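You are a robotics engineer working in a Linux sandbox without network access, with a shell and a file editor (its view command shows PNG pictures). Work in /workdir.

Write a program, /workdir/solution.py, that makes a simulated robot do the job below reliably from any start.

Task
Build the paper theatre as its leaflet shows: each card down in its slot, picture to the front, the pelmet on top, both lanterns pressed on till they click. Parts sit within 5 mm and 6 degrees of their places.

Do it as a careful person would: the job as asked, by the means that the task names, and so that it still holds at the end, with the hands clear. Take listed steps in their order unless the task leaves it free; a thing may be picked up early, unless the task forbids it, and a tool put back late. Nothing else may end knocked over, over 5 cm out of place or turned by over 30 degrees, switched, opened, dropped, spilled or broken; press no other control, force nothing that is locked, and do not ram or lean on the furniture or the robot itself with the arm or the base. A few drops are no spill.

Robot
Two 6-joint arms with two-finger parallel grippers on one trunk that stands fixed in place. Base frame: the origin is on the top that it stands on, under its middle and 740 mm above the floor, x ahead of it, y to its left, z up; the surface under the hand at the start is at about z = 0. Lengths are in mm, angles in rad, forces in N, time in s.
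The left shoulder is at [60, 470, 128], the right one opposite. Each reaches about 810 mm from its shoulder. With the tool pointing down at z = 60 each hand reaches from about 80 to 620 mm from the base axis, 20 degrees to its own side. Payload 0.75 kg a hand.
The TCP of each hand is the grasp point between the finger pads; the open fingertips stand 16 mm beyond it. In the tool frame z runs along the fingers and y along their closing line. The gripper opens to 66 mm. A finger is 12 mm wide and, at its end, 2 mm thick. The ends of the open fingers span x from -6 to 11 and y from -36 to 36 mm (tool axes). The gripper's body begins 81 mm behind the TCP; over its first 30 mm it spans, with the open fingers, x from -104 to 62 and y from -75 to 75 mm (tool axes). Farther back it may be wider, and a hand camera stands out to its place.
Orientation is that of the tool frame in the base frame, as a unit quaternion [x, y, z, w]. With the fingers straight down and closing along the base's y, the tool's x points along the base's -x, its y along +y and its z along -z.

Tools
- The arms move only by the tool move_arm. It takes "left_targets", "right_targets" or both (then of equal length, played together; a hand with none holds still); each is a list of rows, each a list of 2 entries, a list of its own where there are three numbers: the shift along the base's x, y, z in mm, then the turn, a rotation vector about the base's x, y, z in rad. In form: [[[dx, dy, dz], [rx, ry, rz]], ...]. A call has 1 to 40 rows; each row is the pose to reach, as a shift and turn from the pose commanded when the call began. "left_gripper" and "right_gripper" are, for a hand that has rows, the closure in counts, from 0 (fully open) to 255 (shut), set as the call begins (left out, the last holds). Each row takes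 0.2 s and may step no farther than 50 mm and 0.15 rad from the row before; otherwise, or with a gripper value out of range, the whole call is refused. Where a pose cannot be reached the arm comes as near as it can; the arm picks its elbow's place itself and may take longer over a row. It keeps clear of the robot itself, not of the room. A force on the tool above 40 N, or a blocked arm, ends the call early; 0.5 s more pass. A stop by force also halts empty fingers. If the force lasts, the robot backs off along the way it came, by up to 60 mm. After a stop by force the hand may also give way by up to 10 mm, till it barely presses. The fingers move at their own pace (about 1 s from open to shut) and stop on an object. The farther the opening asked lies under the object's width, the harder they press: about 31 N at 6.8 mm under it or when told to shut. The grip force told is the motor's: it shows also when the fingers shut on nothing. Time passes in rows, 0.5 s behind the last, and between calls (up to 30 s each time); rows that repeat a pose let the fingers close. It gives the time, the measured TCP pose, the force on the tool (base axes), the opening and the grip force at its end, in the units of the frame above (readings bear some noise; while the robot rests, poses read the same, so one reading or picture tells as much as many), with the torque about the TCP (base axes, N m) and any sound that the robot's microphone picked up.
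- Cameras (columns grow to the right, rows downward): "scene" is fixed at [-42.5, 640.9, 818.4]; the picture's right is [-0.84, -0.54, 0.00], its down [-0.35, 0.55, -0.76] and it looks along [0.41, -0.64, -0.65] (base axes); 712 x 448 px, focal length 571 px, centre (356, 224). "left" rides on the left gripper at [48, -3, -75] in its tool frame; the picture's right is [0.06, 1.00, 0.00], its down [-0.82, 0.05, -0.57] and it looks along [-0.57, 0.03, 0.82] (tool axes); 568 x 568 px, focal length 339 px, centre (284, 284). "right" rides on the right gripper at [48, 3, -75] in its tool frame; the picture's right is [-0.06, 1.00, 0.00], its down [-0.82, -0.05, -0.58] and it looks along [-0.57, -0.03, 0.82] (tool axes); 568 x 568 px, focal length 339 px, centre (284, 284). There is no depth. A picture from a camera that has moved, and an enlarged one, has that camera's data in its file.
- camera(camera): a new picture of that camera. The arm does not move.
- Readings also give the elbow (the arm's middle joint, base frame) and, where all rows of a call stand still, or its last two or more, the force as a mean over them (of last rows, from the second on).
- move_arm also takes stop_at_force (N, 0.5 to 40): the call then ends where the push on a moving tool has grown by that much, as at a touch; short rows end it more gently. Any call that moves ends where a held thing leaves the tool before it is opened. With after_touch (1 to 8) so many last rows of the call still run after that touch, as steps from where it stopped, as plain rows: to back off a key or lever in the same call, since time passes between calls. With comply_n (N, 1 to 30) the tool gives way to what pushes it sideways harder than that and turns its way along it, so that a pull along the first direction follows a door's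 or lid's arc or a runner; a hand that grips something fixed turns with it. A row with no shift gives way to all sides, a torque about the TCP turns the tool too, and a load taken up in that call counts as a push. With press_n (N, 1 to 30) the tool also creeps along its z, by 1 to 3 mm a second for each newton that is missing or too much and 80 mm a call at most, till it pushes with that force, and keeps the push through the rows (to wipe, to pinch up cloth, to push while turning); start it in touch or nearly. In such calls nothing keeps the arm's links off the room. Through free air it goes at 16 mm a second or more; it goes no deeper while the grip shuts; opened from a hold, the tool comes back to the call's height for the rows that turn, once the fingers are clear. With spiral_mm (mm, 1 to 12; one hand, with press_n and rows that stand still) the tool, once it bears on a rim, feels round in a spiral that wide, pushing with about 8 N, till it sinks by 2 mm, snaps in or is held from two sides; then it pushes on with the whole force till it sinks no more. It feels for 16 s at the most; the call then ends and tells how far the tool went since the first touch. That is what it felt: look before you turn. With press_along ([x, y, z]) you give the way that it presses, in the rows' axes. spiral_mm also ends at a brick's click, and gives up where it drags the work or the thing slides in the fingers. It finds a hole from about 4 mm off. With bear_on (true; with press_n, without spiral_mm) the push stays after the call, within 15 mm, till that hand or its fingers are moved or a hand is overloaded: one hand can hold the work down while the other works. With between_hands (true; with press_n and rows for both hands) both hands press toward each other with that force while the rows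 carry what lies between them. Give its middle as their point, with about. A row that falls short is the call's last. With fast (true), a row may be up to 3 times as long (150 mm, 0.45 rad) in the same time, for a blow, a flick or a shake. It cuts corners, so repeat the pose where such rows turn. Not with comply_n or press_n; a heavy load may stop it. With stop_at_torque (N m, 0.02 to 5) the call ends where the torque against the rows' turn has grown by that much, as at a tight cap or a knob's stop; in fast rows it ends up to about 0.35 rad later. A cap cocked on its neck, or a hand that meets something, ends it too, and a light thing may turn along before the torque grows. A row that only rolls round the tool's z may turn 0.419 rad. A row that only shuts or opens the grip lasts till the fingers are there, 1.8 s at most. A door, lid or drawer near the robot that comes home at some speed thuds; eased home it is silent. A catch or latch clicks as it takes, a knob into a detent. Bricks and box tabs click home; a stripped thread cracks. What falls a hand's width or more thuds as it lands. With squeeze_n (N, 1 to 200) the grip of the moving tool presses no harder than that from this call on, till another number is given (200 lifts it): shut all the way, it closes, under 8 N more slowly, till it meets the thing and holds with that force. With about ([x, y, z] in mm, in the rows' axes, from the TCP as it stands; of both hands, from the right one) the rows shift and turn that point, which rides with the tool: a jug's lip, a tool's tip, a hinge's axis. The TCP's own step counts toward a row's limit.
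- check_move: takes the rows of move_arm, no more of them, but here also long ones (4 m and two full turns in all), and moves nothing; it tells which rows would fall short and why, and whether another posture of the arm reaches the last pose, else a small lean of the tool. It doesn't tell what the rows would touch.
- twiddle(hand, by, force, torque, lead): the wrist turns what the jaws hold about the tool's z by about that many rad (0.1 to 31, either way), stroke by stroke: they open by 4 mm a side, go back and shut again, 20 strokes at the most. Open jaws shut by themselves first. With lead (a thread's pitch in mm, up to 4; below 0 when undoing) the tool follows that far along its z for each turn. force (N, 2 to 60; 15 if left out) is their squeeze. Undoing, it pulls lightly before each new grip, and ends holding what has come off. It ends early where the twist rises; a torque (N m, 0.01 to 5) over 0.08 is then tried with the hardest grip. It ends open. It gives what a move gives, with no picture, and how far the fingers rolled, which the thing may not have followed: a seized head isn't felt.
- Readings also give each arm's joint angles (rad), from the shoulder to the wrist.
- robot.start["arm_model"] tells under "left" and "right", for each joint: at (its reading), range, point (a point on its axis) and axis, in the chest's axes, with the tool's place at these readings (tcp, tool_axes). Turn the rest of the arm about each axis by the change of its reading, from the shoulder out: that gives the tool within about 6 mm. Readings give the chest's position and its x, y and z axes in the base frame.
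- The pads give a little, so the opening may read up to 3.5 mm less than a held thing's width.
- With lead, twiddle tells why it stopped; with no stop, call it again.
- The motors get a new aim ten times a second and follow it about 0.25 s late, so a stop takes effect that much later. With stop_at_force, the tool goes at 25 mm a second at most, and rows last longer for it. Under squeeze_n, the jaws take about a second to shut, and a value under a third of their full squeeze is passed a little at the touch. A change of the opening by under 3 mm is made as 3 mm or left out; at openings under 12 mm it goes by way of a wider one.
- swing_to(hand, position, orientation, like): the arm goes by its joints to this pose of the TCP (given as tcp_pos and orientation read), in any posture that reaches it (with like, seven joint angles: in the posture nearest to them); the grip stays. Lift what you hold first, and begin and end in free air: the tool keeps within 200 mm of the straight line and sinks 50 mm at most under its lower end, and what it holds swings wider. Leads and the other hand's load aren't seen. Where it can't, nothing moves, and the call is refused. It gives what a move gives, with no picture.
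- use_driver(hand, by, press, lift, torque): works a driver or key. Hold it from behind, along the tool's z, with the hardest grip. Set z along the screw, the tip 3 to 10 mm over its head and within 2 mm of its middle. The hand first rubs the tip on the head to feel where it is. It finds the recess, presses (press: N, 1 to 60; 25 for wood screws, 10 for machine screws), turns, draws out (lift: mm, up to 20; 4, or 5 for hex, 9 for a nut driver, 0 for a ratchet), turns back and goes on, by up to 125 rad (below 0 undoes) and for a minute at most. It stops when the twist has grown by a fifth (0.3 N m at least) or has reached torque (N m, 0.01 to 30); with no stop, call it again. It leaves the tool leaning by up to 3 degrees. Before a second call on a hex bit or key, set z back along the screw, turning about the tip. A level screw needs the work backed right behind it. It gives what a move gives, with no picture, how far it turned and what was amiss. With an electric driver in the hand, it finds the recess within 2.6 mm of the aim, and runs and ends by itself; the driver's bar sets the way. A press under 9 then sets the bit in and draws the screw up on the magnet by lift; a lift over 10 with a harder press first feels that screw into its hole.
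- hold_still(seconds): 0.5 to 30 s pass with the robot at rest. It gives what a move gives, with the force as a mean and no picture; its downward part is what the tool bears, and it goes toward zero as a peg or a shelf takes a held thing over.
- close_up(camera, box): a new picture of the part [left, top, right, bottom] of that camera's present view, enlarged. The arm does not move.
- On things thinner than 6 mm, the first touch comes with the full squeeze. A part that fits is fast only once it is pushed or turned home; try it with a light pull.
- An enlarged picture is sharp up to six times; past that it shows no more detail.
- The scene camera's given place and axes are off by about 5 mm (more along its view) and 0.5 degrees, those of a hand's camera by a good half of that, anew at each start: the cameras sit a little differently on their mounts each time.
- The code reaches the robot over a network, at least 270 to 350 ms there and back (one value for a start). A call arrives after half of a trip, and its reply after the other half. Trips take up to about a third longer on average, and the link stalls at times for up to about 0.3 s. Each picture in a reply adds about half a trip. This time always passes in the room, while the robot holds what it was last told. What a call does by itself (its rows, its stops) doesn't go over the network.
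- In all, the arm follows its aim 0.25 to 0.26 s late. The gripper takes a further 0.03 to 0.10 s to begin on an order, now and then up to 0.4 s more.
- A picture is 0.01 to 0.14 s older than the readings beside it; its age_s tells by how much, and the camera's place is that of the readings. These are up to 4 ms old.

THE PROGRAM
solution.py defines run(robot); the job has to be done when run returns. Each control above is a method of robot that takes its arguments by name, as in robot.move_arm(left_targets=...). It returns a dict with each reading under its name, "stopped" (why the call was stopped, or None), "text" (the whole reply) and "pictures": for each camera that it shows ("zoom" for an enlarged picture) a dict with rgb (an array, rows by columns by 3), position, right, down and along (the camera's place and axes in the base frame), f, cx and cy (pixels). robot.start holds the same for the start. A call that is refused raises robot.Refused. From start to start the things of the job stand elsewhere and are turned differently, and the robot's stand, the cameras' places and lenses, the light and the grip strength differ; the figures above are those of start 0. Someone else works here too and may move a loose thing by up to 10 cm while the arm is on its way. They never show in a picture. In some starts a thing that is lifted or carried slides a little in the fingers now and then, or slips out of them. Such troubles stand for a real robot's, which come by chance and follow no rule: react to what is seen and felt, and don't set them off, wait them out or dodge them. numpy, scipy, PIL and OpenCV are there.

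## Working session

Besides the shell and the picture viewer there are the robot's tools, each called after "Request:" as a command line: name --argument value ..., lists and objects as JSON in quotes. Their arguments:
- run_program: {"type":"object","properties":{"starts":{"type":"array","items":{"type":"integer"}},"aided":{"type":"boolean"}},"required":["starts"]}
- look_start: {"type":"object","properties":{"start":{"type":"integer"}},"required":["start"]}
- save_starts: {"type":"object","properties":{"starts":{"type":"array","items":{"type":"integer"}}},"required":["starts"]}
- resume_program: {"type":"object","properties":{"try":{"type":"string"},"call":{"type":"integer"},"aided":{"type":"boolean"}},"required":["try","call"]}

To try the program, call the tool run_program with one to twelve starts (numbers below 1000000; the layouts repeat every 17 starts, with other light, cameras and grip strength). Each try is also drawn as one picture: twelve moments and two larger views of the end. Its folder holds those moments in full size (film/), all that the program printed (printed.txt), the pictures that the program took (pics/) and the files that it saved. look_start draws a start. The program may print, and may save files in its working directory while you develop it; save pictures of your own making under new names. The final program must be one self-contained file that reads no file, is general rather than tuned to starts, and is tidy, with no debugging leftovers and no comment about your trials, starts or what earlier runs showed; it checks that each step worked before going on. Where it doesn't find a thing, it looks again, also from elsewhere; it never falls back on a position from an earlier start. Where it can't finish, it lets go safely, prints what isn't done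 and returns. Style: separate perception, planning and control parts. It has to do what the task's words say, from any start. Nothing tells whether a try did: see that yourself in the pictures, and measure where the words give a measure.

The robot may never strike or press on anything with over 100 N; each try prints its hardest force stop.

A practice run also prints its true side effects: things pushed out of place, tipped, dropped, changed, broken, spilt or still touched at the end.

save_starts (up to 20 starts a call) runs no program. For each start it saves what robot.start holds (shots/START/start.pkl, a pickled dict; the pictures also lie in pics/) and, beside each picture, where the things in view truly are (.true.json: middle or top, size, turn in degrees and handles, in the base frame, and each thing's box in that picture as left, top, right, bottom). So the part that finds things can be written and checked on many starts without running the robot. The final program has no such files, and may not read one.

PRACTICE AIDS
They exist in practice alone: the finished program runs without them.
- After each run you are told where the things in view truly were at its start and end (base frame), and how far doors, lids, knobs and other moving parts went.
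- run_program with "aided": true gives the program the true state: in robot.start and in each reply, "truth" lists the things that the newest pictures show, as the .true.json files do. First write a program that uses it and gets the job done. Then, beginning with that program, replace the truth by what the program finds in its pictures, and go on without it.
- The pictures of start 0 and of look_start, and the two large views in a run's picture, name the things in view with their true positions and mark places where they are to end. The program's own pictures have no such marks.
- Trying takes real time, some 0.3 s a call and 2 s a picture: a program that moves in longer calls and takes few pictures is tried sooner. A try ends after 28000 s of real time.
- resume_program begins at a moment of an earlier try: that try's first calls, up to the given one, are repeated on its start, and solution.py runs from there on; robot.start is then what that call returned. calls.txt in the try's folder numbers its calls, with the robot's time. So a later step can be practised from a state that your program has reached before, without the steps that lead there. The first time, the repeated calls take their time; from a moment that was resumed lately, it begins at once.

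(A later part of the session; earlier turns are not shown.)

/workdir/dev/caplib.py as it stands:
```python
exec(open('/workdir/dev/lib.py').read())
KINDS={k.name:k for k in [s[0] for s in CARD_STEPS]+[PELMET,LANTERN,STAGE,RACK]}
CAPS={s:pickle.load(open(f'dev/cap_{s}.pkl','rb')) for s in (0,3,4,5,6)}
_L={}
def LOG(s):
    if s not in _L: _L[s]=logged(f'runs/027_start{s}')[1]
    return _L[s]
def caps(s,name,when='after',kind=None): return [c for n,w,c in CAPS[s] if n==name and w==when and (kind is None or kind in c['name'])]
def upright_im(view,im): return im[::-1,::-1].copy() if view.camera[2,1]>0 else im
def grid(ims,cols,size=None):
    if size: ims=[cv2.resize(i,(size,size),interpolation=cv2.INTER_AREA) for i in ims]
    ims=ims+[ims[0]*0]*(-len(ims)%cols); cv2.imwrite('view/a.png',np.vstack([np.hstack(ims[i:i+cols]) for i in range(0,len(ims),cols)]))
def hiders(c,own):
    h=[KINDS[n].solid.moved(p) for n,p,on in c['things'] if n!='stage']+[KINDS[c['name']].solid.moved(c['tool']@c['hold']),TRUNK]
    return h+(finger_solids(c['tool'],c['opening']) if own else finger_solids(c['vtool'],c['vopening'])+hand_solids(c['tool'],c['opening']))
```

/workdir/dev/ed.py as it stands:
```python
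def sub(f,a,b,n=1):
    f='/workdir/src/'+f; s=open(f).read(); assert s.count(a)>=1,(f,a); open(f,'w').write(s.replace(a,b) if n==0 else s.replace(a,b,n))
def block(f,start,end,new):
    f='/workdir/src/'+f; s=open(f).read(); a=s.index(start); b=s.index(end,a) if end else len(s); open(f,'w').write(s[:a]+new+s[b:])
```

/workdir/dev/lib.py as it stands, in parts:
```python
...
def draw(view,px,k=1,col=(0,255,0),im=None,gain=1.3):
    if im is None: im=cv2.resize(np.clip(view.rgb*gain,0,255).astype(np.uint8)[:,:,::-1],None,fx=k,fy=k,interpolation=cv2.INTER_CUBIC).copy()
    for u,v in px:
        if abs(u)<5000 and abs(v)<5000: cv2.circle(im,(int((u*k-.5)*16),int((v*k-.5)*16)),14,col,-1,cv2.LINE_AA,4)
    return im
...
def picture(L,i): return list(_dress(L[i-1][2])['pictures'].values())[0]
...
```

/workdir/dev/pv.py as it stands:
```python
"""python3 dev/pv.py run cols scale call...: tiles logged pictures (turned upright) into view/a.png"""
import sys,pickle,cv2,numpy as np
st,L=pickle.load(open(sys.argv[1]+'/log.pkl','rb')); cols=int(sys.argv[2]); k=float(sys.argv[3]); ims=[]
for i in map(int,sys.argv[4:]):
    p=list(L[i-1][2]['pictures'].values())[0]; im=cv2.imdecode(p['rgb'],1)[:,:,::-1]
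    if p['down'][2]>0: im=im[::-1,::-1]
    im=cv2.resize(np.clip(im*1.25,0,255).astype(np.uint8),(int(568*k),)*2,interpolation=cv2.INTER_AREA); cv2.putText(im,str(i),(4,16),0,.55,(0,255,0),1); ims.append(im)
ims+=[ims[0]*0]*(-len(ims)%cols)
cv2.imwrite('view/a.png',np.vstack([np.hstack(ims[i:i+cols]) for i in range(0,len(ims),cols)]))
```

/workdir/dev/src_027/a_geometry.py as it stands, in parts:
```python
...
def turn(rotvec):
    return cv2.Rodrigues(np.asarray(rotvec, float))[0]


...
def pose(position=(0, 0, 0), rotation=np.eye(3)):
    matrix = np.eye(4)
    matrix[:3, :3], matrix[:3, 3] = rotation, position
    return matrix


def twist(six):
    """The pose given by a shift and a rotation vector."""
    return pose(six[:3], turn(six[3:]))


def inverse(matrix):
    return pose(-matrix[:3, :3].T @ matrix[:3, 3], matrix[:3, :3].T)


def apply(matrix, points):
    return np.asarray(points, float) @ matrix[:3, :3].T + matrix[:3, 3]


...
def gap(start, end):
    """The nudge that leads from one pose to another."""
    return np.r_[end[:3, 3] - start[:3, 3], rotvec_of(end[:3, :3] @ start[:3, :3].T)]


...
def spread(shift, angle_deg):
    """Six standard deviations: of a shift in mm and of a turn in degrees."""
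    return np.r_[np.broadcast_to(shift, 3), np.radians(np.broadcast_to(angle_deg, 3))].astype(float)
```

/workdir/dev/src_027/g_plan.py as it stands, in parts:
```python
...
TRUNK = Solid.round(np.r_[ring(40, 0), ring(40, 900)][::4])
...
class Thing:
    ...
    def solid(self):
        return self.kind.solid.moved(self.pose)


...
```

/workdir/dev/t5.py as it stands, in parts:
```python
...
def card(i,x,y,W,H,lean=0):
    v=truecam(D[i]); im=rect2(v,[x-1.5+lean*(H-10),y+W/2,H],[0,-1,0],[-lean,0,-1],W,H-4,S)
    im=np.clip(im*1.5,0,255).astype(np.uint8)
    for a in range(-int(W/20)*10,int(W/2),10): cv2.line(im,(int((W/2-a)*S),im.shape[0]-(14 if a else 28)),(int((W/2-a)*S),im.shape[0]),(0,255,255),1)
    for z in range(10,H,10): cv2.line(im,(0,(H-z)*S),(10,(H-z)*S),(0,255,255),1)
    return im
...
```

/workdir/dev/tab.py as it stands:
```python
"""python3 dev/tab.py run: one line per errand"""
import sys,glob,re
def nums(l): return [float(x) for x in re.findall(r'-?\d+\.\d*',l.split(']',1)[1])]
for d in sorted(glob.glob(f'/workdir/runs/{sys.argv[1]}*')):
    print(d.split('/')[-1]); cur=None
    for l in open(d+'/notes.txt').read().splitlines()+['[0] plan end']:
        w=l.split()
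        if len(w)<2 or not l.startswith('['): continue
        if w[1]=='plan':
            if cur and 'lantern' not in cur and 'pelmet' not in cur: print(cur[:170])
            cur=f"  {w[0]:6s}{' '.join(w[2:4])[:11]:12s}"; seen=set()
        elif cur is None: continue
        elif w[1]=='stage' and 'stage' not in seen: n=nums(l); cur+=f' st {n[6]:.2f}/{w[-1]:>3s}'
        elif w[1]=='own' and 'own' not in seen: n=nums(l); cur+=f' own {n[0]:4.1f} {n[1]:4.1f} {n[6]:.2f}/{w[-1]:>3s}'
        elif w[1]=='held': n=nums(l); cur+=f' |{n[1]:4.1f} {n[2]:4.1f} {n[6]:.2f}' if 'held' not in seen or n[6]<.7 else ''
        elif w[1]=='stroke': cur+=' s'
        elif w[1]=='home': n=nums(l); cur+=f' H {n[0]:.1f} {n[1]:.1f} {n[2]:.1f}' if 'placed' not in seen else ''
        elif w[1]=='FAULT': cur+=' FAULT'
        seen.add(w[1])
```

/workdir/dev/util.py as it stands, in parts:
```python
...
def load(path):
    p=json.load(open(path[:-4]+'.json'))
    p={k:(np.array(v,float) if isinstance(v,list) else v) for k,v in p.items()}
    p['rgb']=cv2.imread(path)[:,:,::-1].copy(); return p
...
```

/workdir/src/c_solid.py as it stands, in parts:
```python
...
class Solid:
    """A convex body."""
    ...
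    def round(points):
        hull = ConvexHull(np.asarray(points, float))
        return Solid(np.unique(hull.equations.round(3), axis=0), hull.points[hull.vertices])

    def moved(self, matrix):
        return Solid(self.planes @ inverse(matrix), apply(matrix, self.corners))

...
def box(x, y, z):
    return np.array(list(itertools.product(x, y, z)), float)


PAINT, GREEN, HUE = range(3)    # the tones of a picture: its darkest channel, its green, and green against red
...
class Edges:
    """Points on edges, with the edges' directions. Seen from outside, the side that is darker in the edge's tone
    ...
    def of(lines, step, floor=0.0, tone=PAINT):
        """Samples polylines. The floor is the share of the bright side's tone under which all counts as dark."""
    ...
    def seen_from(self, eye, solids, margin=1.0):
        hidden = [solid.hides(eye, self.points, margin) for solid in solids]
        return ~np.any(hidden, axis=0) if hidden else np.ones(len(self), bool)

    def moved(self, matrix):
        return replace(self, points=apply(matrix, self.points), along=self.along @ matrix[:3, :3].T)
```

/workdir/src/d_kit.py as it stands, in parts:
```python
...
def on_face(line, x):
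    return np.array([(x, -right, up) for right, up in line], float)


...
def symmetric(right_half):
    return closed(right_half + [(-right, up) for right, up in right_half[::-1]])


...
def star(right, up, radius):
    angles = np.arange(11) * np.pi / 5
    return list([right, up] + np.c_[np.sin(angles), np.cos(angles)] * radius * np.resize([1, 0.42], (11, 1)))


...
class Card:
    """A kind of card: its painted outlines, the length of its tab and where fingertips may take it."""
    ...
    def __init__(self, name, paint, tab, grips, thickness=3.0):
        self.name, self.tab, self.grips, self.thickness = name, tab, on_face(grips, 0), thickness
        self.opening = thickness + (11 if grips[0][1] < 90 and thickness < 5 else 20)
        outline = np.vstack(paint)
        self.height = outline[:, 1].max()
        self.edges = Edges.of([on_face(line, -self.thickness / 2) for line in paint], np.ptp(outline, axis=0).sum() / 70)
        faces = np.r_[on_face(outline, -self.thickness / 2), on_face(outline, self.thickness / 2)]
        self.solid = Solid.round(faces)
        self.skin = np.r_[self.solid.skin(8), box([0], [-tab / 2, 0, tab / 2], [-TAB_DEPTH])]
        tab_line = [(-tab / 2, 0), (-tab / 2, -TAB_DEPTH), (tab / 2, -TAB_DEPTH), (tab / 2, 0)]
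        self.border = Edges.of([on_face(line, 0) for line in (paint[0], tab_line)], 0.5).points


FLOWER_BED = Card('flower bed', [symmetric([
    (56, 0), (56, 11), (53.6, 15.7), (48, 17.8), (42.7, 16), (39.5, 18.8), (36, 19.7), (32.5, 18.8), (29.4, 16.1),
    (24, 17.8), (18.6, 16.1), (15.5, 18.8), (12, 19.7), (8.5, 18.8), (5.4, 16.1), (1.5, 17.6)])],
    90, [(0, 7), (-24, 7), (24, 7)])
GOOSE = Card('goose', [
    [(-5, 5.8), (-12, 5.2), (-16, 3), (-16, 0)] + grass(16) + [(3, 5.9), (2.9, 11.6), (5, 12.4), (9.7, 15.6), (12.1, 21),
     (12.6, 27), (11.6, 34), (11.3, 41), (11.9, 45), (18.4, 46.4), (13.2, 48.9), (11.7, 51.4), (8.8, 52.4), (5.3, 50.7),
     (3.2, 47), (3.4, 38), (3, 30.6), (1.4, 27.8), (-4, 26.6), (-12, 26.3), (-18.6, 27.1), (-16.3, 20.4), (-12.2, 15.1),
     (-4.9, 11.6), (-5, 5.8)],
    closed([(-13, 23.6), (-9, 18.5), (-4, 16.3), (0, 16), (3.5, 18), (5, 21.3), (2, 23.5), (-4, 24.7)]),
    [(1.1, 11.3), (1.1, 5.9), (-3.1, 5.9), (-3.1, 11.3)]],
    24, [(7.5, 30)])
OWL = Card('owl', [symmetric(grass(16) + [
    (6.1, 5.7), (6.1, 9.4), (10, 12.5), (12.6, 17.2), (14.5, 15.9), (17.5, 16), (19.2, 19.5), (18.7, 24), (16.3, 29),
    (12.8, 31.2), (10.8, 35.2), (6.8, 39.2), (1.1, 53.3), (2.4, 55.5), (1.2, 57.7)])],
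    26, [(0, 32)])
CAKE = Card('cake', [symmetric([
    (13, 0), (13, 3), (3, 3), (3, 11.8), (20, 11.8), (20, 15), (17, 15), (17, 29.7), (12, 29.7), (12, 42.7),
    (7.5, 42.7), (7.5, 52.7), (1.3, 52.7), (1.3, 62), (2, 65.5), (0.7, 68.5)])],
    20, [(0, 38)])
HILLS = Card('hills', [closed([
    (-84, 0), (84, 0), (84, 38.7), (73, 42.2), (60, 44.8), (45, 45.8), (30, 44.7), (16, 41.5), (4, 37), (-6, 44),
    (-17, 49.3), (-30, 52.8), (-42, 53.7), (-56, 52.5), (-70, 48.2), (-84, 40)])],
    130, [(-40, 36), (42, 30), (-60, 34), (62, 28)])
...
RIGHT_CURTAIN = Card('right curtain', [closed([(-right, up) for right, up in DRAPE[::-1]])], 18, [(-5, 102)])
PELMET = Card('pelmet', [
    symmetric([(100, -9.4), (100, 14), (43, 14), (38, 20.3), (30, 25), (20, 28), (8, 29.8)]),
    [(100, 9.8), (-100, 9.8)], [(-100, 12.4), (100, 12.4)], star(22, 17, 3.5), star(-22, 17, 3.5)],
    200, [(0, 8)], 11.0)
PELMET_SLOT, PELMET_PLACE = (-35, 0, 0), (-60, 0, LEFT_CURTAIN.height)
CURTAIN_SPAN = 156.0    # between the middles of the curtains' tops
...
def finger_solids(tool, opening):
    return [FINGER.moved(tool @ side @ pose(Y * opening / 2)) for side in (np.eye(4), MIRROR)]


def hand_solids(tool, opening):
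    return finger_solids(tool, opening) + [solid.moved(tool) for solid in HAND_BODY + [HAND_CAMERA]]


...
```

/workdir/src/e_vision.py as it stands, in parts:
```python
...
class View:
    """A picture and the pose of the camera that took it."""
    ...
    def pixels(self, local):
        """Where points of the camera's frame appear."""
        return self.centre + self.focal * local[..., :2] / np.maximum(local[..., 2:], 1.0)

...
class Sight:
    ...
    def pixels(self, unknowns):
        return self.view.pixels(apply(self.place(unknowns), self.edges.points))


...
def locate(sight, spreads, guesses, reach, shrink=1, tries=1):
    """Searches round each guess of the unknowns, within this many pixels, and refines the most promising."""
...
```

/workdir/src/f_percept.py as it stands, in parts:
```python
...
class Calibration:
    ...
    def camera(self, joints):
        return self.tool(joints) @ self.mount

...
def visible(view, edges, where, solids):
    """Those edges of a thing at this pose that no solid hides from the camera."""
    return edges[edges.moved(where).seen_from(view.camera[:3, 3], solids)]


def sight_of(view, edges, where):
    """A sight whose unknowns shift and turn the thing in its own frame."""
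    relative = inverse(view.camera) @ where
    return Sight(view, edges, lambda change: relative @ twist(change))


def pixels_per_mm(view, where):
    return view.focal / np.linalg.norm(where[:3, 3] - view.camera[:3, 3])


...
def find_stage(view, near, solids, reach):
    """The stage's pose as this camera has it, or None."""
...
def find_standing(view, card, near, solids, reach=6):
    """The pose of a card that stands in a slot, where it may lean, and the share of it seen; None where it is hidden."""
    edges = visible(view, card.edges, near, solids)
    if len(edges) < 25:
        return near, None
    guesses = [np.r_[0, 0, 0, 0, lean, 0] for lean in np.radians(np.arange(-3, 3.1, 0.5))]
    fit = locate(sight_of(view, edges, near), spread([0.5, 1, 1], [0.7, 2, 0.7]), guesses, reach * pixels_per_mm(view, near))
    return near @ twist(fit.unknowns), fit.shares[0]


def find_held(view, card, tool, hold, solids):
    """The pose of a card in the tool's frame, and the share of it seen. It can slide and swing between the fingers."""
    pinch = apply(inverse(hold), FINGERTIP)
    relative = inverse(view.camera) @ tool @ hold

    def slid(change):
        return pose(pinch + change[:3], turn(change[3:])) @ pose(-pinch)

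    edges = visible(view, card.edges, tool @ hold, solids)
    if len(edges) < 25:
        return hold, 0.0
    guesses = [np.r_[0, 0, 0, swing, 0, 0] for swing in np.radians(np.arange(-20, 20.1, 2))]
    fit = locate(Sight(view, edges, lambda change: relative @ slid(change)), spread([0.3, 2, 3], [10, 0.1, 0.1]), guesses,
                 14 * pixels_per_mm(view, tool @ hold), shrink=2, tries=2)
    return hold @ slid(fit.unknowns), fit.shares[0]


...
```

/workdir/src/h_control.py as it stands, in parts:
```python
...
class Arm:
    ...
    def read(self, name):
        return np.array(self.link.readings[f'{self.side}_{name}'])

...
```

```bash
cd /workdir && ls runs/027* ; python3 dev/tab.py 027 | cut -c1-220 | head -120
```

```text
runs/027_start0:
calls.txt
film
film.png
log.pkl
notes.txt
pics
printed.txt
solution.py

runs/027_start2:
calls.txt
film
film.png
log.pkl
notes.txt
pics
printed.txt
solution.py

runs/027_start3:
calls.txt
film
film.png
log.pkl
notes.txt
pics
printed.txt
solution.py

runs/027_start4:
calls.txt
film
film.png
log.pkl
notes.txt
pics
printed.txt
solution.py

runs/027_start5:
calls.txt
film
film.png
log.pkl
notes.txt
pics
printed.txt
solution.py

runs/027_start6:
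calls.txt
film
film.png
log.pkl
notes.txt
pics
printed.txt
solution.py
027_start0
  [207] flower bed   st 0.92/302 own -0.6  0.5 0.94/128 |-0.6  0.7 0.63 s s H -3.4 -1.3 0.8
  [251] goose right  st 0.86/242 own -0.5 -0.1 1.00/136 |-0.5  0.3 0.90 s s s s s s s H -0.6 -1.1 0.2
  [299] owl left     st 0.89/213 own  0.1  0.1 0.79/114 | 0.1  0.0 0.77 H 0.3 0.0 0.9
  [331] cake left    st 0.91/258 own -0.1  0.6 0.83/122 |-0.5 -0.3 1.00 | 0.0  0.2 0.64 H 0.5 -0.2 1.2
  [367] hills left   st 0.83/187 own  0.3  0.3 1.00/ 93 | 0.9 -0.8 0.97 H 0.4 -0.4 0.7
  [394] fir tree     st 0.82/129 own -0.8  0.2 0.95/ 85 |-0.2 -1.0 0.96 s H 0.1 -0.7 0.4
  [435] fir tree     st 0.86/ 99 own -0.8 -0.0 0.62/ 99 |-1.8 -1.8 0.79 H 0.1 -0.3 -1.0
  [472] blossom tre  st 0.89/ 80 own -1.2  0.8 0.77/ 64 |-0.1  0.3 0.95 H 0.9 -0.8 -0.4
  [504] blossom tre  st 0.77/ 78 own -1.0 -0.2 0.70/ 82 |-0.9 -0.0 0.96 H 0.5 -0.4 -0.1
  [535] night sky    st 0.68/ 88 own  0.6  0.3 0.67/ 24 | 0.0 -0.8 0.99 H 3.8 -2.7 4.6 H 0.7 0.4 0.8
  [579] left curtai  st 0.86/ 83 own -2.2  0.6 0.50/ 32 |-1.0 -1.7 0.97 s s H -0.1 -1.2 1.0
  [621] right curta  st 0.80/ 51 own -2.4 -0.1 0.86/ 43 |-3.2 -1.4 0.98 H 0.5 -2.5 -1.3
027_start2
027_start3
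  [173] flower bed   st 0.94/236 own -0.7  0.0 0.98/119 |-0.2 -0.5 0.92 s s H -1.3 4.0 0.4
  [204] goose right  st 0.90/291 own -1.7  2.0 1.00/153 |-0.6  0.5 0.82 s s s s s s s s s s s s s s s s s s s s s s s H -1.3 -1.2 1.8
  [300] owl left     st 0.91/227 own -0.2 -0.2 0.85/135 |-1.4 -0.5 0.73 s H 0.2 -0.7 0.8
  [336] cake left    st 0.91/259 own  0.1  0.5 0.88/121 |-0.8 -1.0 0.94 H 0.8 -0.4 1.1
  [369] hills left   st 0.85/206 own -0.1  0.4 1.00/ 77 |-0.2 -0.5 0.94 H -0.6 0.6 1.4
  [406] fir tree     st 0.85/124 own -1.3  1.1 0.94/ 96 |-0.0 -1.1 1.00 H 0.6 -0.1 0.5
  [441] fir tree     st 0.85/134 own -0.8  0.4 0.64/107 |-0.9 -1.5 0.98 H 0.5 -1.4 0.8
  [477] blossom tre  st 0.85/117 own -1.6  0.6 0.77/ 72 | 0.2 -0.7 0.96 H -0.5 0.5 0.4
  [510] blossom tre  st 0.86/ 86 own -1.1  0.2 0.76/ 91 |-0.3 -0.0 0.99 H -0.0 -0.1 0.7
  [541] night sky    st 0.69/ 89 own  0.8  0.1 0.84/ 37 |-2.2  0.5 0.94 s s s s H 0.0 -11.2 7.3 H -0.1 -1.1 2.2
  [603] left curtai  st 0.87/ 84 own -2.6  1.2 0.67/ 30 |-2.5 -1.9 0.89 s s H -0.9 -0.2 2.8
  [636] right curta  st 0.82/ 56 own -3.4 -0.2 0.87/ 38 |-7.6 -4.1 0.89 H 2.7 -3.6 8.2 | 7.4  3.1 0.56 H 1.2 -5.0 -2.7
027_start4
  [189] flower bed   st 0.94/305 own -0.8  0.4 0.95/104 |-1.2 -0.0 0.84 H -0.1 0.2 0.7
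  [216] goose right  st 0.89/286 own -1.5  2.3 0.99/116 |-1.9 -0.6 0.81 s s H -1.7 -2.7 0.4
  [246] owl right    st 0.88/233 own  0.2  0.6 0.96/163 |-0.5 -0.1 0.88 H 0.3 0.0 0.7
  [276] cake right   st 0.90/249 own -0.6  0.4 0.96/ 95 |-0.1  0.4 0.97 H 0.6 0.5 0.5
  [309] hills right  FAULT st 0.89/200
  [326] hills right  st 0.88/231 own  0.1  0.1 0.97/ 74 |-1.1  0.4 0.89 | 2.7  2.6 0.61 H 2.8 4.2 5.9 H 0.4 0.1 0.6
  [375] fir tree     st 0.87/135 own -1.1  1.4 0.91/ 80 |-1.5  0.4 0.99 H -0.5 0.7 1.5
  [408] fir tree     st 0.84/105 own -0.2 -0.1 0.58/ 98 |-2.2  0.8 0.99 H 0.3 -0.2 0.2
  [445] blossom tre  st 0.87/117 own -1.3  0.8 0.64/ 70 |-2.2 -0.1 0.93 H 0.4 -0.6 1.3
  [478] blossom tre  st 0.84/ 85 own -0.3  0.2 0.68/ 80 |-2.5  0.2 0.94 H -0.4 0.1 0.5
  [510] night sky    st 0.88/108 own  0.1  0.4 0.76/ 25 | 1.0  0.4 0.96 H -0.2 0.0 0.5
  [543] left curtai  st 0.87/ 85 own -2.0  1.0 0.50/ 28 |-3.8 -1.6 0.98 H -0.9 0.3 3.4
  [577] right curta  st 0.83/ 54 own -1.3 -0.1 0.76/ 37 |-4.2 -0.1 0.88 s s s s s s s s s s s s s s s s s s s s s s s H 1.3 -7.0 7.3 H 0.3 -3.0 0.3
027_start5
  [130] flower bed   st 0.85/262 own -0.8 -0.4 1.00/111 |-0.8  0.5 0.94 H -0.4 -0.3 1.0
  [159] goose left   st 0.92/214 own -1.6  0.5 0.96/130 | 1.4  0.1 0.88 H -0.1 0.3 1.0
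  [192] owl left     st 0.92/239 own -1.8 -0.7 0.95/131 | 0.8 -0.9 0.81 H 0.3 0.8 1.6
  [226] cake left    st 0.93/244 own -0.7 -0.7 0.90/103 |-0.2 -0.6 1.00 H 0.5 0.7 0.8
  [264] hills left   st 0.83/181 own -0.9 -0.2 0.95/100 |-0.2 -0.3 0.99 H 0.7 0.2 0.9
  [300] fir tree     st 0.83/129 own -0.6  0.2 0.91/ 92 |-0.7 -0.9 0.96 H 0.4 -0.1 1.2
  [339] fir tree     st 0.80/135 own -0.9  0.6 0.55/104 |-0.7 -1.0 0.98 H 0.2 -0.7 -0.2
  [373] blossom tre  st 0.83/112 own -0.8  0.6 0.75/ 65 |-0.2 -0.1 0.91 s H 0.1 -0.5 0.8
  [406] blossom tre  st 0.83/ 84 own -1.4  0.2 0.68/ 85 |-1.6 -2.0 0.95 s H -0.4 -0.9 0.0
  [440] night sky    st 0.42/ 36 FAULT
  [474] night sky    st 0.29/107 FAULT
027_start6
  [161] flower bed   st 0.86/323 own -2.9  2.1 0.83/116 |-2.6  0.2 0.72 H 0.8 2.4 5.8 |-0.6 -0.8 0.64 | 0.7  1.0 0.65 H 0.6 1.2 5.7 | 0.5 -0.1 0.65 s s |-0.2  0.1 0.68 H 
  [219] goose right  st 0.90/264 own -1.3  0.6 1.00/132 |-0.5 -0.1 0.83 H 0.3 -0.4 0.4
  [249] owl right    st 0.91/256 own -0.5  0.2 0.88/178 |-0.2  0.3 0.85 H 0.4 0.1 1.9
  [279] cake right   st 0.91/255 own -1.1 -0.0 0.93/121 |-0.8 -0.7 0.99 s H -0.6 -1.3 1.0
  [312] hills right  st 0.89/217 own -0.8 -0.8 0.98/ 96 |-0.2  0.3 0.96 s | 0.1  0.5 0.64 H -0.1 -1.9 0.9
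  [346] fir tree     st 0.83/121 own -2.2  2.8 0.91/ 96 |-0.5 -0.4 0.86 H 0.3 -0.0 -0.2
  [380] fir tree     st 0.79/ 85 own -1.1 -0.2 0.64/110 |-0.9 -0.7 0.99 s H -1.9 -0.1 0.5
  [414] blossom tre  st 0.84/106 own -1.8  3.0 0.73/ 70 |-0.3 -0.3 0.86 H 0.2 -0.3 0.3
  [449] blossom tre  st 0.82/ 77 own -1.4 -0.3 0.71/ 86 |-1.7 -0.7 0.88 s H -0.8 -0.3 0.7
  [482] night sky    st 0.52/ 50 own -1.0 -0.3 0.75/ 24 | 2.0  1.3 0.98 H 1.1 -0.5 1.2
  [513] left curtai  st 0.86/ 83 own -2.7  2.2 0.45/ 29 |-1.4 -1.6 0.96 H 0.1 -0.8 0.6
  [549] right curta  st 0.81/ 54 own -1.8  0.7 0.74/ 39 |-5.1 -1.5 0.89 s s s s s s s s s s s s | 1.2  0.6 0.61 s s s s s s |-0.4  0.1 0.63 s s s s s s |-1.5  0.1 0.62 s 
```

```bash
cd /workdir && for s in 0 3 4 6; do echo == $s; awk '/plan pelmet/{f=1} f' runs/027_start$s/notes.txt | grep -E "tops|AT|home|placed|FAULT|plane|held|plan " | cut -c1-130 | head -48; done
```

```text
== 0
[658] plan pelmet right tilt 0.00 178.00
[679]   tops [-4.97 -1.11]
[680]   plane [-2.1  -1.99 -0.21] 0.44 405
[685]   held [ 0.    2.39  2.31 -0.4   0.    0.  ] 0.67
[686] AT [-0.29 -0.    4.12] [ 0.29  0.04 -0.16]
[689]   held [ 0.   -1.22  0.32 -0.82  0.   -0.  ] 0.91
[689]   home [ 0.23 -0.85 14.6  -0.47 -0.38  0.09]
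[694]   tops [-4.99 -1.35]
[695]   plane [ 0.43 -0.52  0.2 ] 0.47 241
[700]   held [ 0.    0.27 -0.75  0.22 -0.    0.  ] 0.96
[702] AT [-0.15 -0.04  3.76] [ 0.16 -0.   -0.06]
[706]   held [-0.    0.39  0.1  -0.03  0.   -0.  ] 0.98
[706]   home [-0.18  0.13  5.45  0.05 -0.24 -0.05]
[712]   held [ 0.   -0.1   0.56 -1.16 -0.   -0.  ] 0.99
[712]   home [ 1.2   2.44  2.46 -0.25 -0.64 -0.16]
[715]   tops [1.65 2.57]
[718]   tops [0.3  1.02]
[721]   tops [-0.39  0.36]
[725]   tops [4.95 5.18]
[728] placed pelmet [ 5.43 -0.61  0.87 -0.2   1.62 -0.14] 0.99
[728]   home [ 5.43 -0.61  0.87 -0.2   1.62 -0.14]
[749]   tops [5.04 4.96]
[752] placed pelmet [ 5.36 -0.4   1.46 -0.28  1.56 -0.22] 0.99
[752]   home [ 5.36 -0.4   1.46 -0.28  1.56 -0.22]
[775]   tops [5.06 5.12]
[778] placed pelmet [ 5.49 -0.43  1.2  -0.24  1.59 -0.23] 0.99
[778]   home [ 5.49 -0.43  1.2  -0.24  1.59 -0.23]
[794] FAULT the pelmet does not stay in its place 
[801] plan pelmet right tilt 0.00 207.80
[820]   tops [-0.64 -1.07]
[821]   plane [-2.13 -0.58 -0.12] 0.46 402
[826]   held [ 0.    4.39  1.73 -0.24  0.    0.  ] 0.93
[827] AT [-0.55  0.51  6.06] [ 0.02 -0.12 -0.11]
[833]   held [ 0.    0.29  0.78 -0.13 -0.    0.  ] 0.95
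[833]   home [ 0.77 -0.47  5.56  0.33 -0.19  0.11]
[839]   held [ 0.   -0.35  0.45 -1.5   0.    0.  ] 0.95
[839]   home [ 1.52  1.58  2.59 -0.29 -0.6   0.21]
[842]   tops [2.21 3.97]
[846]   tops [1.65 4.1 ]
[847]   plane [-0.23  0.63  0.09] 0.50 247
[852]   held [ 0.    3.5   0.97  0.   -0.    0.  ] 0.67
[853] AT [0.16 0.08 4.61] [ 0.17 -0.19 -0.18]
[856]   held [-0.   -0.38  0.72 -1.1  -0.    0.  ] 0.67
[856]   home [ 2.14  0.17 16.18 -0.22 -0.39  0.2 ]
[861]   tops [ 4.08 -0.24]
[862]   plane [-0.1   0.84 -0.06] 0.52 274
[867]   held [ 0.   -5.27 -3.36 -0.07 -0.   -0.  ] 0.89
[870] AT [-0.04 -0.7   3.91] [-0.03 -0.22  0.06]
== 3
[687] plan pelmet right tilt 0.00 178.00
[708]   tops [-5.85 -0.59]
[709]   plane [-0.17 -1.88 -0.03] 0.58 282
[714]   held [ 0.    3.24  2.45 -0.36 -0.   -0.  ] 0.84
[715] AT [0.26 1.15 6.12] [-0.21  0.12  0.26]
[721]   held [-0.    1.11  0.06  3.23 -0.    0.  ] 0.91
[721]   home [ 0.45  0.07  9.51  4.5  -0.34 -0.17]
[726]   tops [-0.17 -0.59]
[727]   plane [-0.23  1.4  -0.2 ] 0.49 294
[732]   held [-0.   -1.7  -0.74 -0.36  0.    0.  ] 0.91
[733] AT [-0.09 -0.75  6.  ] [ 0.01 -0.06  0.17]
[738]   held [0.   0.43 0.62 2.85 0.   0.  ] 0.90
[738]   home [ 0.55  1.09  7.86  3.24 -0.3   0.03]
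[743]   tops [-5.72 -0.11]
[744]   plane [-0.03  0.14  0.06] 0.52 298
[749]   held [-0.    1.54  0.42  0.1   0.    0.  ] 0.90
[751] AT [ 0.53 -0.89  3.53] [ 0.11 -0.18 -0.06]
[754]   held [ 0.    0.5   0.64 -1.05 -0.   -0.  ] 0.90
[754]   home [ 0.51  0.01 15.31 -0.35 -0.2  -0.11]
[759]   tops [-5.86 -0.86]
[760]   plane [-0.26  0.36 -0.12] 0.47 300
[765]   held [ 0.    1.23 -1.37  0.78  0.    0.  ] 0.60
[767] AT [1.22 0.26 4.11] [-0.17 -0.12  0.04]
[770]   held [ 0.   -2.47  1.21 -1.34 -0.   -0.  ] 0.81
[770]   home [ 2.63 -0.87 15.16 -0.6  -0.18  0.03]
[775]   tops [-5.33 -1.4 ]
[776]   plane [0.27 0.28 0.06] 0.52 297
[781]   held [-0.   10.95  5.66  0.24 -0.   -0.  ] 0.61
[792] AT [-0.55  0.17  8.17] [-0.45  0.54  0.1 ]
[794]   held [-0.    6.89  3.7  -1.7  -0.   -0.  ] 0.72
[794]   home [-0.76  7.01 23.72 -1.26 -0.62 -0.27]
[799]   tops [-5.87 -1.1 ]
[800]   plane [-0.3   0.41 -0.03] 0.44 319
[805]   held [  0.    -8.73 -13.95   1.07  -0.     0.  ] 0.65
[810] AT [0.32 1.63 5.28] [-0.18  0.55 -0.17]
[814]   held [ 0.    0.04 -0.68 -0.8   0.   -0.  ] 0.72
[814]   home [-0.18  3.14  9.43 -0.22 -0.83  0.2 ]
[819]   tops [-5.79 -1.1 ]
[820]   plane [-0.06 -0.14  0.03] 0.62 423
[825]   held [-0.   -8.72  4.1   0.08  0.   -0.  ] 0.65
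[828] AT [ 0.46 -2.97  4.46] [-0.11  0.22 -0.04]
[831]   held [-0.   -0.05  1.77 -1.35 -0.   -0.  ] 0.75
[831]   home [ 2.02 -1.56 15.78 -0.82 -0.52  0.02]
[836]   tops [-5.5  -1.58]
[837]   plane [ 0.1  -0.05 -0.08] 0.53 295
[842]   held [ 0.   -0.63 -1.01  0.13  0.   -0.  ] 0.72
[843] AT [-0.31 -1.63  6.42] [-0.26 -0.1   0.01]
[848]   held [0.   1.76 0.75 2.31 0.   0.  ] 0.74
== 4
[693] plan pelmet right tilt 0.00 178.00
[713]   tops [5.35 4.65]
[714]   plane [ 0.57 -0.29 -0.17] 0.60 279
[719]   held [ 0.   -1.27  0.73 -0.29  0.    0.  ] 0.98
[720] AT [-0.25 -0.24  5.73] [ 0.3   0.1  -0.14]
[725]   held [ 0.    0.82 -0.07  0.06 -0.    0.  ] 0.95
[725]   home [ 0.36  1.04  4.39 -0.09  0.03  0.06]
[730]   held [ 0.   -0.34  0.88 -0.73 -0.   -0.  ] 0.93
[730]   home [-0.64 -1.01  1.31 -0.19 -0.23 -0.44]
[733]   tops [-0.23 -0.65]
[737]   tops [5.31 5.42]
[740] placed pelmet [ 6.05 -0.68  0.24 -0.07  2.1   0.03] 0.99
[740]   home [ 6.05 -0.68  0.24 -0.07  2.1   0.03]
[762]   tops [5.33 5.26]
[765] placed pelmet [ 6.02 -0.53  0.36 -0.12  1.94 -0.04] 0.99
[765]   home [ 6.02 -0.53  0.36 -0.12  1.94 -0.04]
[788]   tops [5.36 5.36]
[791] placed pelmet [ 6.04 -0.6   0.28 -0.07  1.86 -0.04] 0.98
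[791]   home [ 6.04 -0.6   0.28 -0.07  1.86 -0.04]
[809] FAULT the pelmet does not stay in its place 
[817] plan pelmet right tilt 0.00 207.80
[839]   tops [-0.21 -0.4 ]
[840]   plane [0.3  0.58 0.09] 0.58 276
[845]   held [ 0.    1.07  0.71 -0.1   0.   -0.  ] 0.91
[847] AT [0.26 0.05 6.44] [-0.32  0.13  0.11]
[853]   held [ 0.    0.01  0.55 -0.17  0.    0.  ] 0.93
[853]   home [-0.31 -0.57  5.62  0.71 -0.37 -0.28]
[857]   held [ 0.    0.07 -0.45 -0.01 -0.    0.  ] 0.93
[857]   home [ 0.79  2.08  0.8   0.05 -0.11  0.28]
[860]   tops [1.02 2.07]
[863]   tops [0.49 1.55]
[866]   tops [-0.65  0.3 ]
[870]   tops [-6.04 -4.85]
[873] placed pelmet [-5.29  0.13 -0.23 -0.05 -3.03  0.17] 0.96
[873]   home [-5.29  0.13 -0.23 -0.05 -3.03  0.17]
[894]   tops [-5.81 -5.89]
[897] placed pelmet [-5.52  0.16 -0.24 -0.06 -3.18 -0.08] 0.97
[897]   home [-5.52  0.16 -0.24 -0.06 -3.18 -0.08]
[919]   tops [-4.47 -5.61]
[922] placed pelmet [-5.03 -0.02 -0.18 -0.11 -2.98 -0.5 ] 0.97
[922]   home [-5.03 -0.02 -0.18 -0.11 -2.98 -0.5 ]
[939] FAULT the pelmet does not stay in its place 
[947] plan pelmet right tilt 0.00 207.80
[969]   tops [ 0.53 -0.21]
[970]   plane [0.34 0.39 0.03] 0.59 273
[975]   held [ 0.    3.12  0.19  0.17  0.   -0.  ] 0.98
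[976] AT [-0.08  0.04  6.3 ] [-0.12  0.02 -0.06]
[982]   held [ 0.    1.16  1.35 -0.2   0.   -0.  ] 0.94
== 6
[716] plan pelmet right tilt 0.00 178.00
[737]   tops [-0.38 -0.54]
[738]   plane [ 0.7  -0.39 -0.54] 0.60 281
[743]   held [-0.    7.59  3.78 -0.31  0.    0.  ] 0.62
[746] AT [-0.41 -0.38  4.71] [-0.15  0.47 -0.15]
[753]   held [ 0.   18.8   4.51  8.35  0.   -0.  ] 0.54
[753]   home [ 0.31 17.69  9.34  9.72 -0.99  0.17]
[758]   tops [-0.47  0.2 ]
[759]   plane [0.14 0.56 0.29] 0.47 321
[764]   held [ 0.   13.04  1.56  0.21 -0.   -0.  ] 0.47
[769] AT [-0.49 -0.33  6.15] [-0.26  0.77 -0.1 ]
[775]   held [-0.   14.79  1.61 -0.02 -0.   -0.  ] 0.46
[775]   home [-0.47 15.18  5.43  0.49 -0.82  0.36]
[779]   held [ 0.    2.44  0.41 -0.09  0.   -0.  ] 0.43
[779]   home [-0.06  1.05  1.11  0.05 -0.34 -0.04]
[782]   tops [-0.3  -0.57]
[786]   tops [-0.21 -6.06]
[789] placed pelmet [-3.39  0.54 -1.6  -1.14 -0.99  0.11] 0.19
[808] FAULT the pelmet is not where it was 
```

```bash
cd /workdir && python3 dev/pv.py runs/027_start4 3 0.85 712 713 719 725 737 740 && grep -h -A14 -i '"pelmet' shots/0/pics/*scene*.true.json | head -40; ls shots/0 shots/0/pics
```

```text
shots/0:
pics
start.pkl

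shots/0/pics:
000_left.json
000_left.png
000_left.true.json
000_right.json
000_right.png
000_right.true.json
000_scene.json
000_scene.png
000_scene.true.json
```

View /workdir/view/a.png

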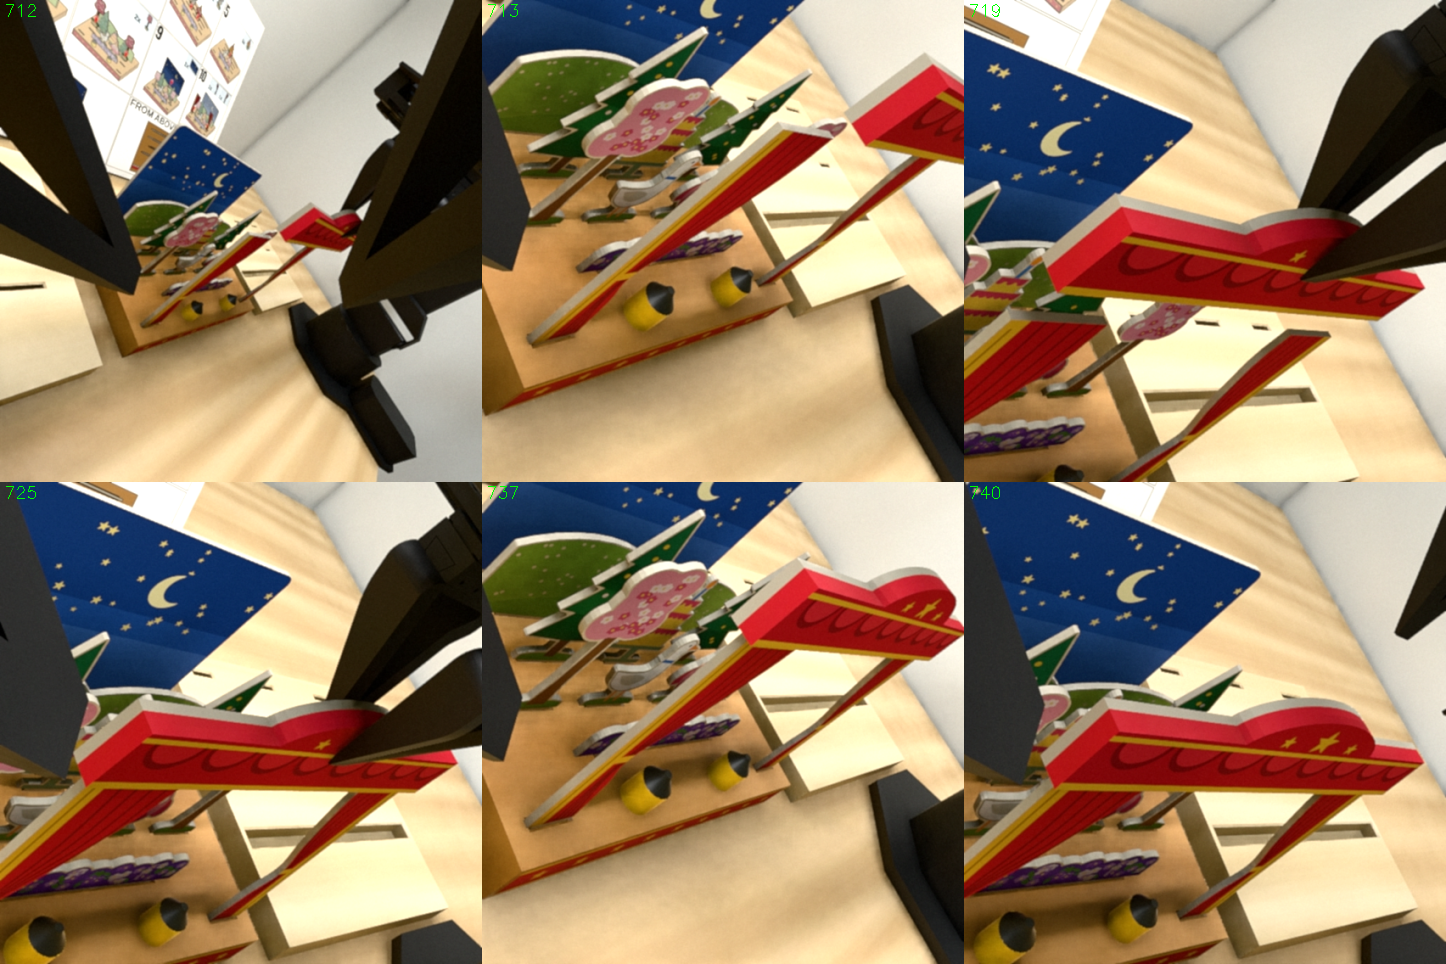

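```bash
cd /workdir && python3 - <<'E'
import json
d=json.load(open('shots/0/pics/000_scene.true.json'))
for t in (d if isinstance(d,list) else d.get('things',d)):
    print(json.dumps(t)[:260])
E
cat dev/cap.py; tail -30 runs/027_start4/printed.txt | cut -c1-250
```

```text
{"name": "flower bed card", "centre": [234.0, 128.0, 21.0], "size": [114.0, 3.0, 33.0], "yaw": -90.0, "tilt": 0, "foot_top_z": [4.0, 37.0], "box": [367, 331, 403, 381]}
{"name": "goose card", "centre": [284.0, 58.0, 37.0], "size": [39.0, 3.0, 65.0], "yaw": -90.0, "tilt": 0, "foot_top_z": [4.0, 70.0], "box": [375, 295, 388, 327]}
{"name": "owl card", "centre": [284.0, 198.0, 40.0], "size": [39.0, 3.0, 72.0], "yaw": -90.0, "tilt": 0, "foot_top_z": [4.0, 76.0], "box": [333, 353, 344, 383]}
{"name": "cake card", "centre": [284.0, 128.0, 45.0], "size": [42.0, 3.0, 82.0], "yaw": -90.0, "tilt": 0, "foot_top_z": [4.0, 86.0], "box": [352, 320, 367, 353]}
{"name": "hills card", "centre": [339.0, 128.0, 37.0], "size": [170.0, 3.0, 67.0], "yaw": -90.0, "tilt": 0, "foot_top_z": [4.0, 71.0], "box": [302, 288, 360, 358]}
{"name": "night sky card", "centre": [406.0, 128.0, 69.0], "size": [168.0, 3.0, 130.0], "yaw": -90.0, "tilt": 2, "foot_top_z": [4.0, 134.0], "box": [265, 243, 331, 350]}
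{"name": "blossom tree card", "centre": [338.0, -278.0, 57.0], "size": [38.0, 3.0, 106.0], "yaw": -90.0, "tilt": 2, "foot_top_z": [4.0, 110.0], "box": [434, 173, 446, 213]}
{"name": "blossom tree card", "centre": [341.0, -418.0, 57.0], "size": [38.0, 3.0, 106.0], "yaw": -90.0, "tilt": 2, "foot_top_z": [4.0, 110.0], "box": [460, 142, 470, 181]}
{"name": "fir tree card", "centre": [338.0, -348.0, 60.0], "size": [45.0, 3.0, 112.0], "yaw": -90.0, "tilt": 2, "foot_top_z": [4.0, 116.0], "box": [447, 157, 458, 197]}
{"name": "fir tree card", "centre": [403.0, -423.0, 60.0], "size": [45.0, 3.0, 112.0], "yaw": -90.0, "tilt": 2, "foot_top_z": [4.0, 116.0], "box": [436, 133, 446, 172]}
{"name": "curtain card", "centre": [402.0, -350.0, 71.0], "size": [38.0, 3.0, 134.0], "yaw": -90.0, "tilt": 2, "foot_top_z": [4.0, 138.0], "box": [422, 136, 436, 188]}
{"name": "curtain card", "centre": [406.0, -265.0, 71.0], "size": [38.0, 3.0, 134.0], "yaw": -90.0, "tilt": 2, "foot_top_z": [4.0, 138.0], "box": [405, 152, 415, 204]}
{"name": "red pelmet", "centre": [284.0, -348.0, 25.0], "size": [200.0, 11.0, 42.0], "yaw": -90.0, "tilt": 0, "foot_top_z": [4.0, 46.0], "box": [451, 174, 493, 227]}
{"name": "yellow lantern", "centre": [250.0, -316.0, 27.0], "size": [16.0, 16.0, 21.0], "yaw": -82.0, "tilt": 0, "foot_top_z": [16.0, 37.0], "box": [478, 206, 486, 217]}
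{"name": "yellow lantern", "centre": [245.0, -402.0, 24.0], "size": [16.0, 16.0, 21.0], "yaw": 172.0, "tilt": 90, "foot_top_z": [16.0, 32.0], "box": [493, 187, 504, 196]}
{"name": "spacer strip", "centre": [362.0, 450.0, 15.0], "size": [20.0, 58.0, 4.0], "yaw": -90.0, "tilt": 0, "foot_top_z": [13.0, 17.0]}
"""Replays run 027 with its own sources and captures the inputs of each measurement into dev/cap_<start>.pkl"""
import sys
src=open('/workdir/dev/lib.py').read().replace('/workdir/src/','/workdir/dev/src_027/'); exec(src)
s=sys.argv[1]; CAP=[]
def pack(solids): return [(x.planes,x.corners) for x in solids]
def state(e):
    w=e.world
    return dict(call=len(_LOG),name=e.kind.name,index=([i for i,c in enumerate(w.cards) if c is e.part]+[-1])[0],side=e.arm.side,place=e.place,stage=e.stage,tie=e.tie,world_stage=w.stage.pose,hold=e.transfer.hold,
        tool=e.arm.tool,opening=e.arm.opening,vtool=e.viewer.tool,vopening=e.viewer.opening,cam=e.arm.calibration.camera(e.arm.joints),vcam=e.viewer.calibration.camera(e.viewer.joints),
        placed=[c.board is w.stage for c in w.cards],things=[(t.kind.name,t.pose,t.board is w.stage) for t in w.things])
def wrap(cls,name):
    old=getattr(cls,name)
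    def new(self,*a,**k):
        CAP.append((name,'before',state(self))); r=old(self,*a,**k); CAP.append((name,'after',state(self))); return r
    setattr(cls,name,new)
for cls,names in ((Errand,('see_stage','confirm_stage')),(CardErrand,('see_hold','enter','push_home','stands_right','measure')),(PelmetErrand,('curtain_tops','enter','stands_right')),(LanternErrand,('measure','enter'))):
    for n in names: wrap(cls,n)
b=attempt('runs/027_start'+s)
print(s,len(_LOG),len(CAP),sum('DIFFERS' in n for n in _NOTES))
pickle.dump(CAP,open(f'dev/cap_{s}.pkl','wb'))
Stopped: the pelmet does not stay in its place. Not done: pelmet.
```

```bash
cd /workdir && cat > /tmp/e.py <<'E'
exec(open('dev/ed.py').read())
# ---- kit: the pelmet's own edges
sub('d_kit.py','''        self.border = Edges.of([on_face(line, 0) for line in (paint[0], tab_line)], 0.5).points
''','''        self.border = Edges.of([on_face(line, 0) for line in (paint[0], tab_line)], 0.5).points

    def edges_from(self, eye):
        """The edges that show from a point in the card's frame."""
        return self.edges


class Pelmet(Card):
    """The thick card with a groove in its underside. Its red reaches round its top and ends as far as a seam."""
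    OUTLINE = symmetric([(100, -9.4), (100, 14), (43, 14), (38, 20.3), (30, 25), (20, 28), (8, 29.8)])
    TRIM = [[(100, 9.8), (-100, 9.8)], [(-100, 12.4), (100, 12.4)], star(22, 17, 3.5), star(-22, 17, 3.5)]
    SEAM = 7.3    # behind the face

    def __init__(self):
        super().__init__('pelmet', [self.OUTLINE] + self.TRIM, 200, [(0, 8)], 11.0)
        face = -self.thickness / 2
        rim = [on_face(self.OUTLINE[:-1], face)]
        self.rim = Edges.of(rim, 4, tone=GREEN) + Edges.of([rim[0][:2], rim[0][-2:]], 1.5, tone=GREEN)
        self.trim = Edges.of([on_face(line, face) for line in self.TRIM + [self.OUTLINE[-2:]]], 6, tone=GREEN)
        self.crest = Solid.round(self.solid.corners[self.solid.corners[:, 2] > 14].tolist() + box([face, -face], [-43, 43], [14]).tolist())

    def edges_from(self, eye):
        facing = ((eye - self.rim.points) * np.cross(X, self.rim.along)).sum(1) > 0
        edges = self.trim + self.rim[~facing] + self.rim[facing].moved(pose(X * self.SEAM))
        return edges[edges.seen_from(eye, [self.crest], -0.2)]
''')
block('d_kit.py',"PELMET = Card('pelmet'","PELMET_SLOT,","PELMET = Pelmet()\n")
sub('f_percept.py','''def sight_of(view, edges, where):''','''def shown(view, card, where, solids):
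    return visible(view, card.edges_from(apply(inverse(where), view.camera[:3, 3])), where, solids)


def sight_of(view, edges, where):''')
sub('f_percept.py','edges = visible(view, card.edges, near, solids)','edges = shown(view, card, near, solids)')
sub('f_percept.py','edges = visible(view, card.edges, tool @ hold, solids)','edges = shown(view, card, tool @ hold, solids)')
E
python3 /tmp/e.py && cat > /tmp/p.py <<'E'
exec(open('/workdir/dev/caplib.py').read())
# pairs of views of the released pelmet: (start, side stage pic, side zoom, front stage pic, front zoom)
out=[]; ims=[]; DATA=[]
for s in (0,4):
    C=CAPS[s]
    for i,(n,w,c) in enumerate(C):
        if (n,w)==('stands_right','after') and c['name']=='pelmet':
            t=[x for a,b,x in C[:i] if (a,b)==('curtain_tops','after')][-1]
            row=[]
            for x in (t,c):
                h=[KINDS[k].solid.moved(p) for k,p,on in x['things'] if k not in('stage',)]+[TRUNK]+finger_solids(x['vtool'],x['vopening'])+hand_solids(x['tool'],x['opening'])
                v=View(picture(LOG(s),x['call']-1),x['vcam']); W=find_stage(v,x['world_stage'],h,6)
                z=View(picture(LOG(s),x['call']),inverse(W)@x['vcam'])
                hs=[k.moved(inverse(W)) for k in h[-11:]]
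                near=pose(PELMET_PLACE)
                best=None
                for lean in (-5.5,5.5):
                    nr=near@pose(X*lean,turn(Y*lean/122))
                    e=shown(z,PELMET,nr,hs); si=sight_of(z,e,nr)
                    f=locate(si,spread(3,2),[np.zeros(6)],3*pixels_per_mm(z,nr))
                    if best is None or f.shares[0]>best[0].shares[0]: best=f,nr,si
                f,nr,si=best; F=nr@twist(f.unknowns); DATA.append((z,F,hs))
                print(s,x['call'],z.camera[:3,3].round(0),gap(near,F)*[1,1,1,57,57,57],round(f.shares[0],2),np.sqrt(np.diag(f.doubt))*[1,1,1,57,57,57])
                if len(ims)<2 or x['call'] in(737,740): ims.append(upright_im(z,draw(z,si.pixels(f.unknowns),k=1.4)))
grid(ims,2); pickle.dump([(z.rgb.astype(np.uint8),z.focal,z.centre,z.camera,F,[(h.planes,h.corners) for h in hs]) for z,F,hs in DATA],open('/tmp/pel.pkl','wb'))
E
python3 /tmp/p.py
```

```text
0 725 [-129.  263.  180.] [ 5.43  0.23 -0.87  0.2   2.7   0.39] 1.0 [0.88 2.72 0.28 0.25 0.3  0.27]
0 728 [-222.  229.  256.] [ 5.68 -0.01 -0.46  0.28  2.62  0.61] 1.0 [1.86 2.25 0.96 0.61 1.84 0.98]
0 749 [-128.  261.  182.] [ 5.39  0.28 -0.44  0.13  2.56  0.31] 1.0 [0.88 2.71 0.3  0.26 0.3  0.27]
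0 752 [-223.  229.  256.] [ 5.74  0.03 -0.17  0.07  2.75  0.67] 1.0 [1.93 2.34 1.02 1.21 1.9  1.48]
0 775 [-128.  263.  181.] [ 5.61  0.28 -0.38  0.1   2.66  0.27] 1.0 [0.88 2.72 0.29 0.25 0.3  0.27]Traceback (most recent call last):
  File "/tmp/p.py", line 20, in <module>
    f=locate(si,spread(3,2),[np.zeros(6)],3*pixels_per_mm(z,nr))
  File "/workdir/src/e_vision.py", line 161, in locate
    fits.append(refine([sight], spreads, guess + step, 2.5 * shrink + 1.5))
                ~~~~~~^^^^^^^^^^^^^^^^^^^^^^^^^^^^^^^^^^^^^^^^^^^^^^^^^^^^
  File "/workdir/src/e_vision.py", line 139, in refine
    offsets, strong = sight.view.snap(sight.edges, pixels, normals, radius)
                      ~~~~~~~~~~~~~~~^^^^^^^^^^^^^^^^^^^^^^^^^^^^^^^^^^^^^^
  File "/workdir/src/e_vision.py", line 88, in snap
    profile = sum(cv2.remap(self.tones, (probes + k * sideways).astype(np.float32), None, cv2.INTER_CUBIC,
              ~~~^^^^^^^^^^^^^^^^^^^^^^^^^^^^^^^^^^^^^^^^^^^^^^^^^^^^^^^^^^^^^^^^^^^^^^^^^^^^^^^^^^^^^^^^^
                            borderMode=cv2.BORDER_REPLICATE) for k in (-1, 0, 1))[np.arange(len(edges)), :, edges.tone] / 3
                            ^^^^^^^^^^^^^^^^^^^^^^^^^^^^^^^^^^^^^^^^^^^^^^^^^^^^^
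  File "/workdir/src/e_vision.py", line 88, in <genexpr>
    profile = sum(cv2.remap(self.tones, (probes + k * sideways).astype(np.float32), None, cv2.INTER_CUBIC,
                  ~~~~~~~~~^^^^^^^^^^^^^^^^^^^^^^^^^^^^^^^^^^^^^^^^^^^^^^^^^^^^^^^^^^^^^^^^^^^^^^^^^^^^^^^
                            borderMode=cv2.BORDER_REPLICATE) for k in (-1, 0, 1))[np.arange(len(edges)), :, edges.tone] / 3
                            ^^^^^^^^^^^^^^^^^^^^^^^^^^^^^^^^
cv2.error: OpenCV(4.12.0) /io/opencv/modules/imgproc/src/imgwarp.cpp:1703: error: (-215:Assertion failed) !_map1.empty() in function 'remap'
```

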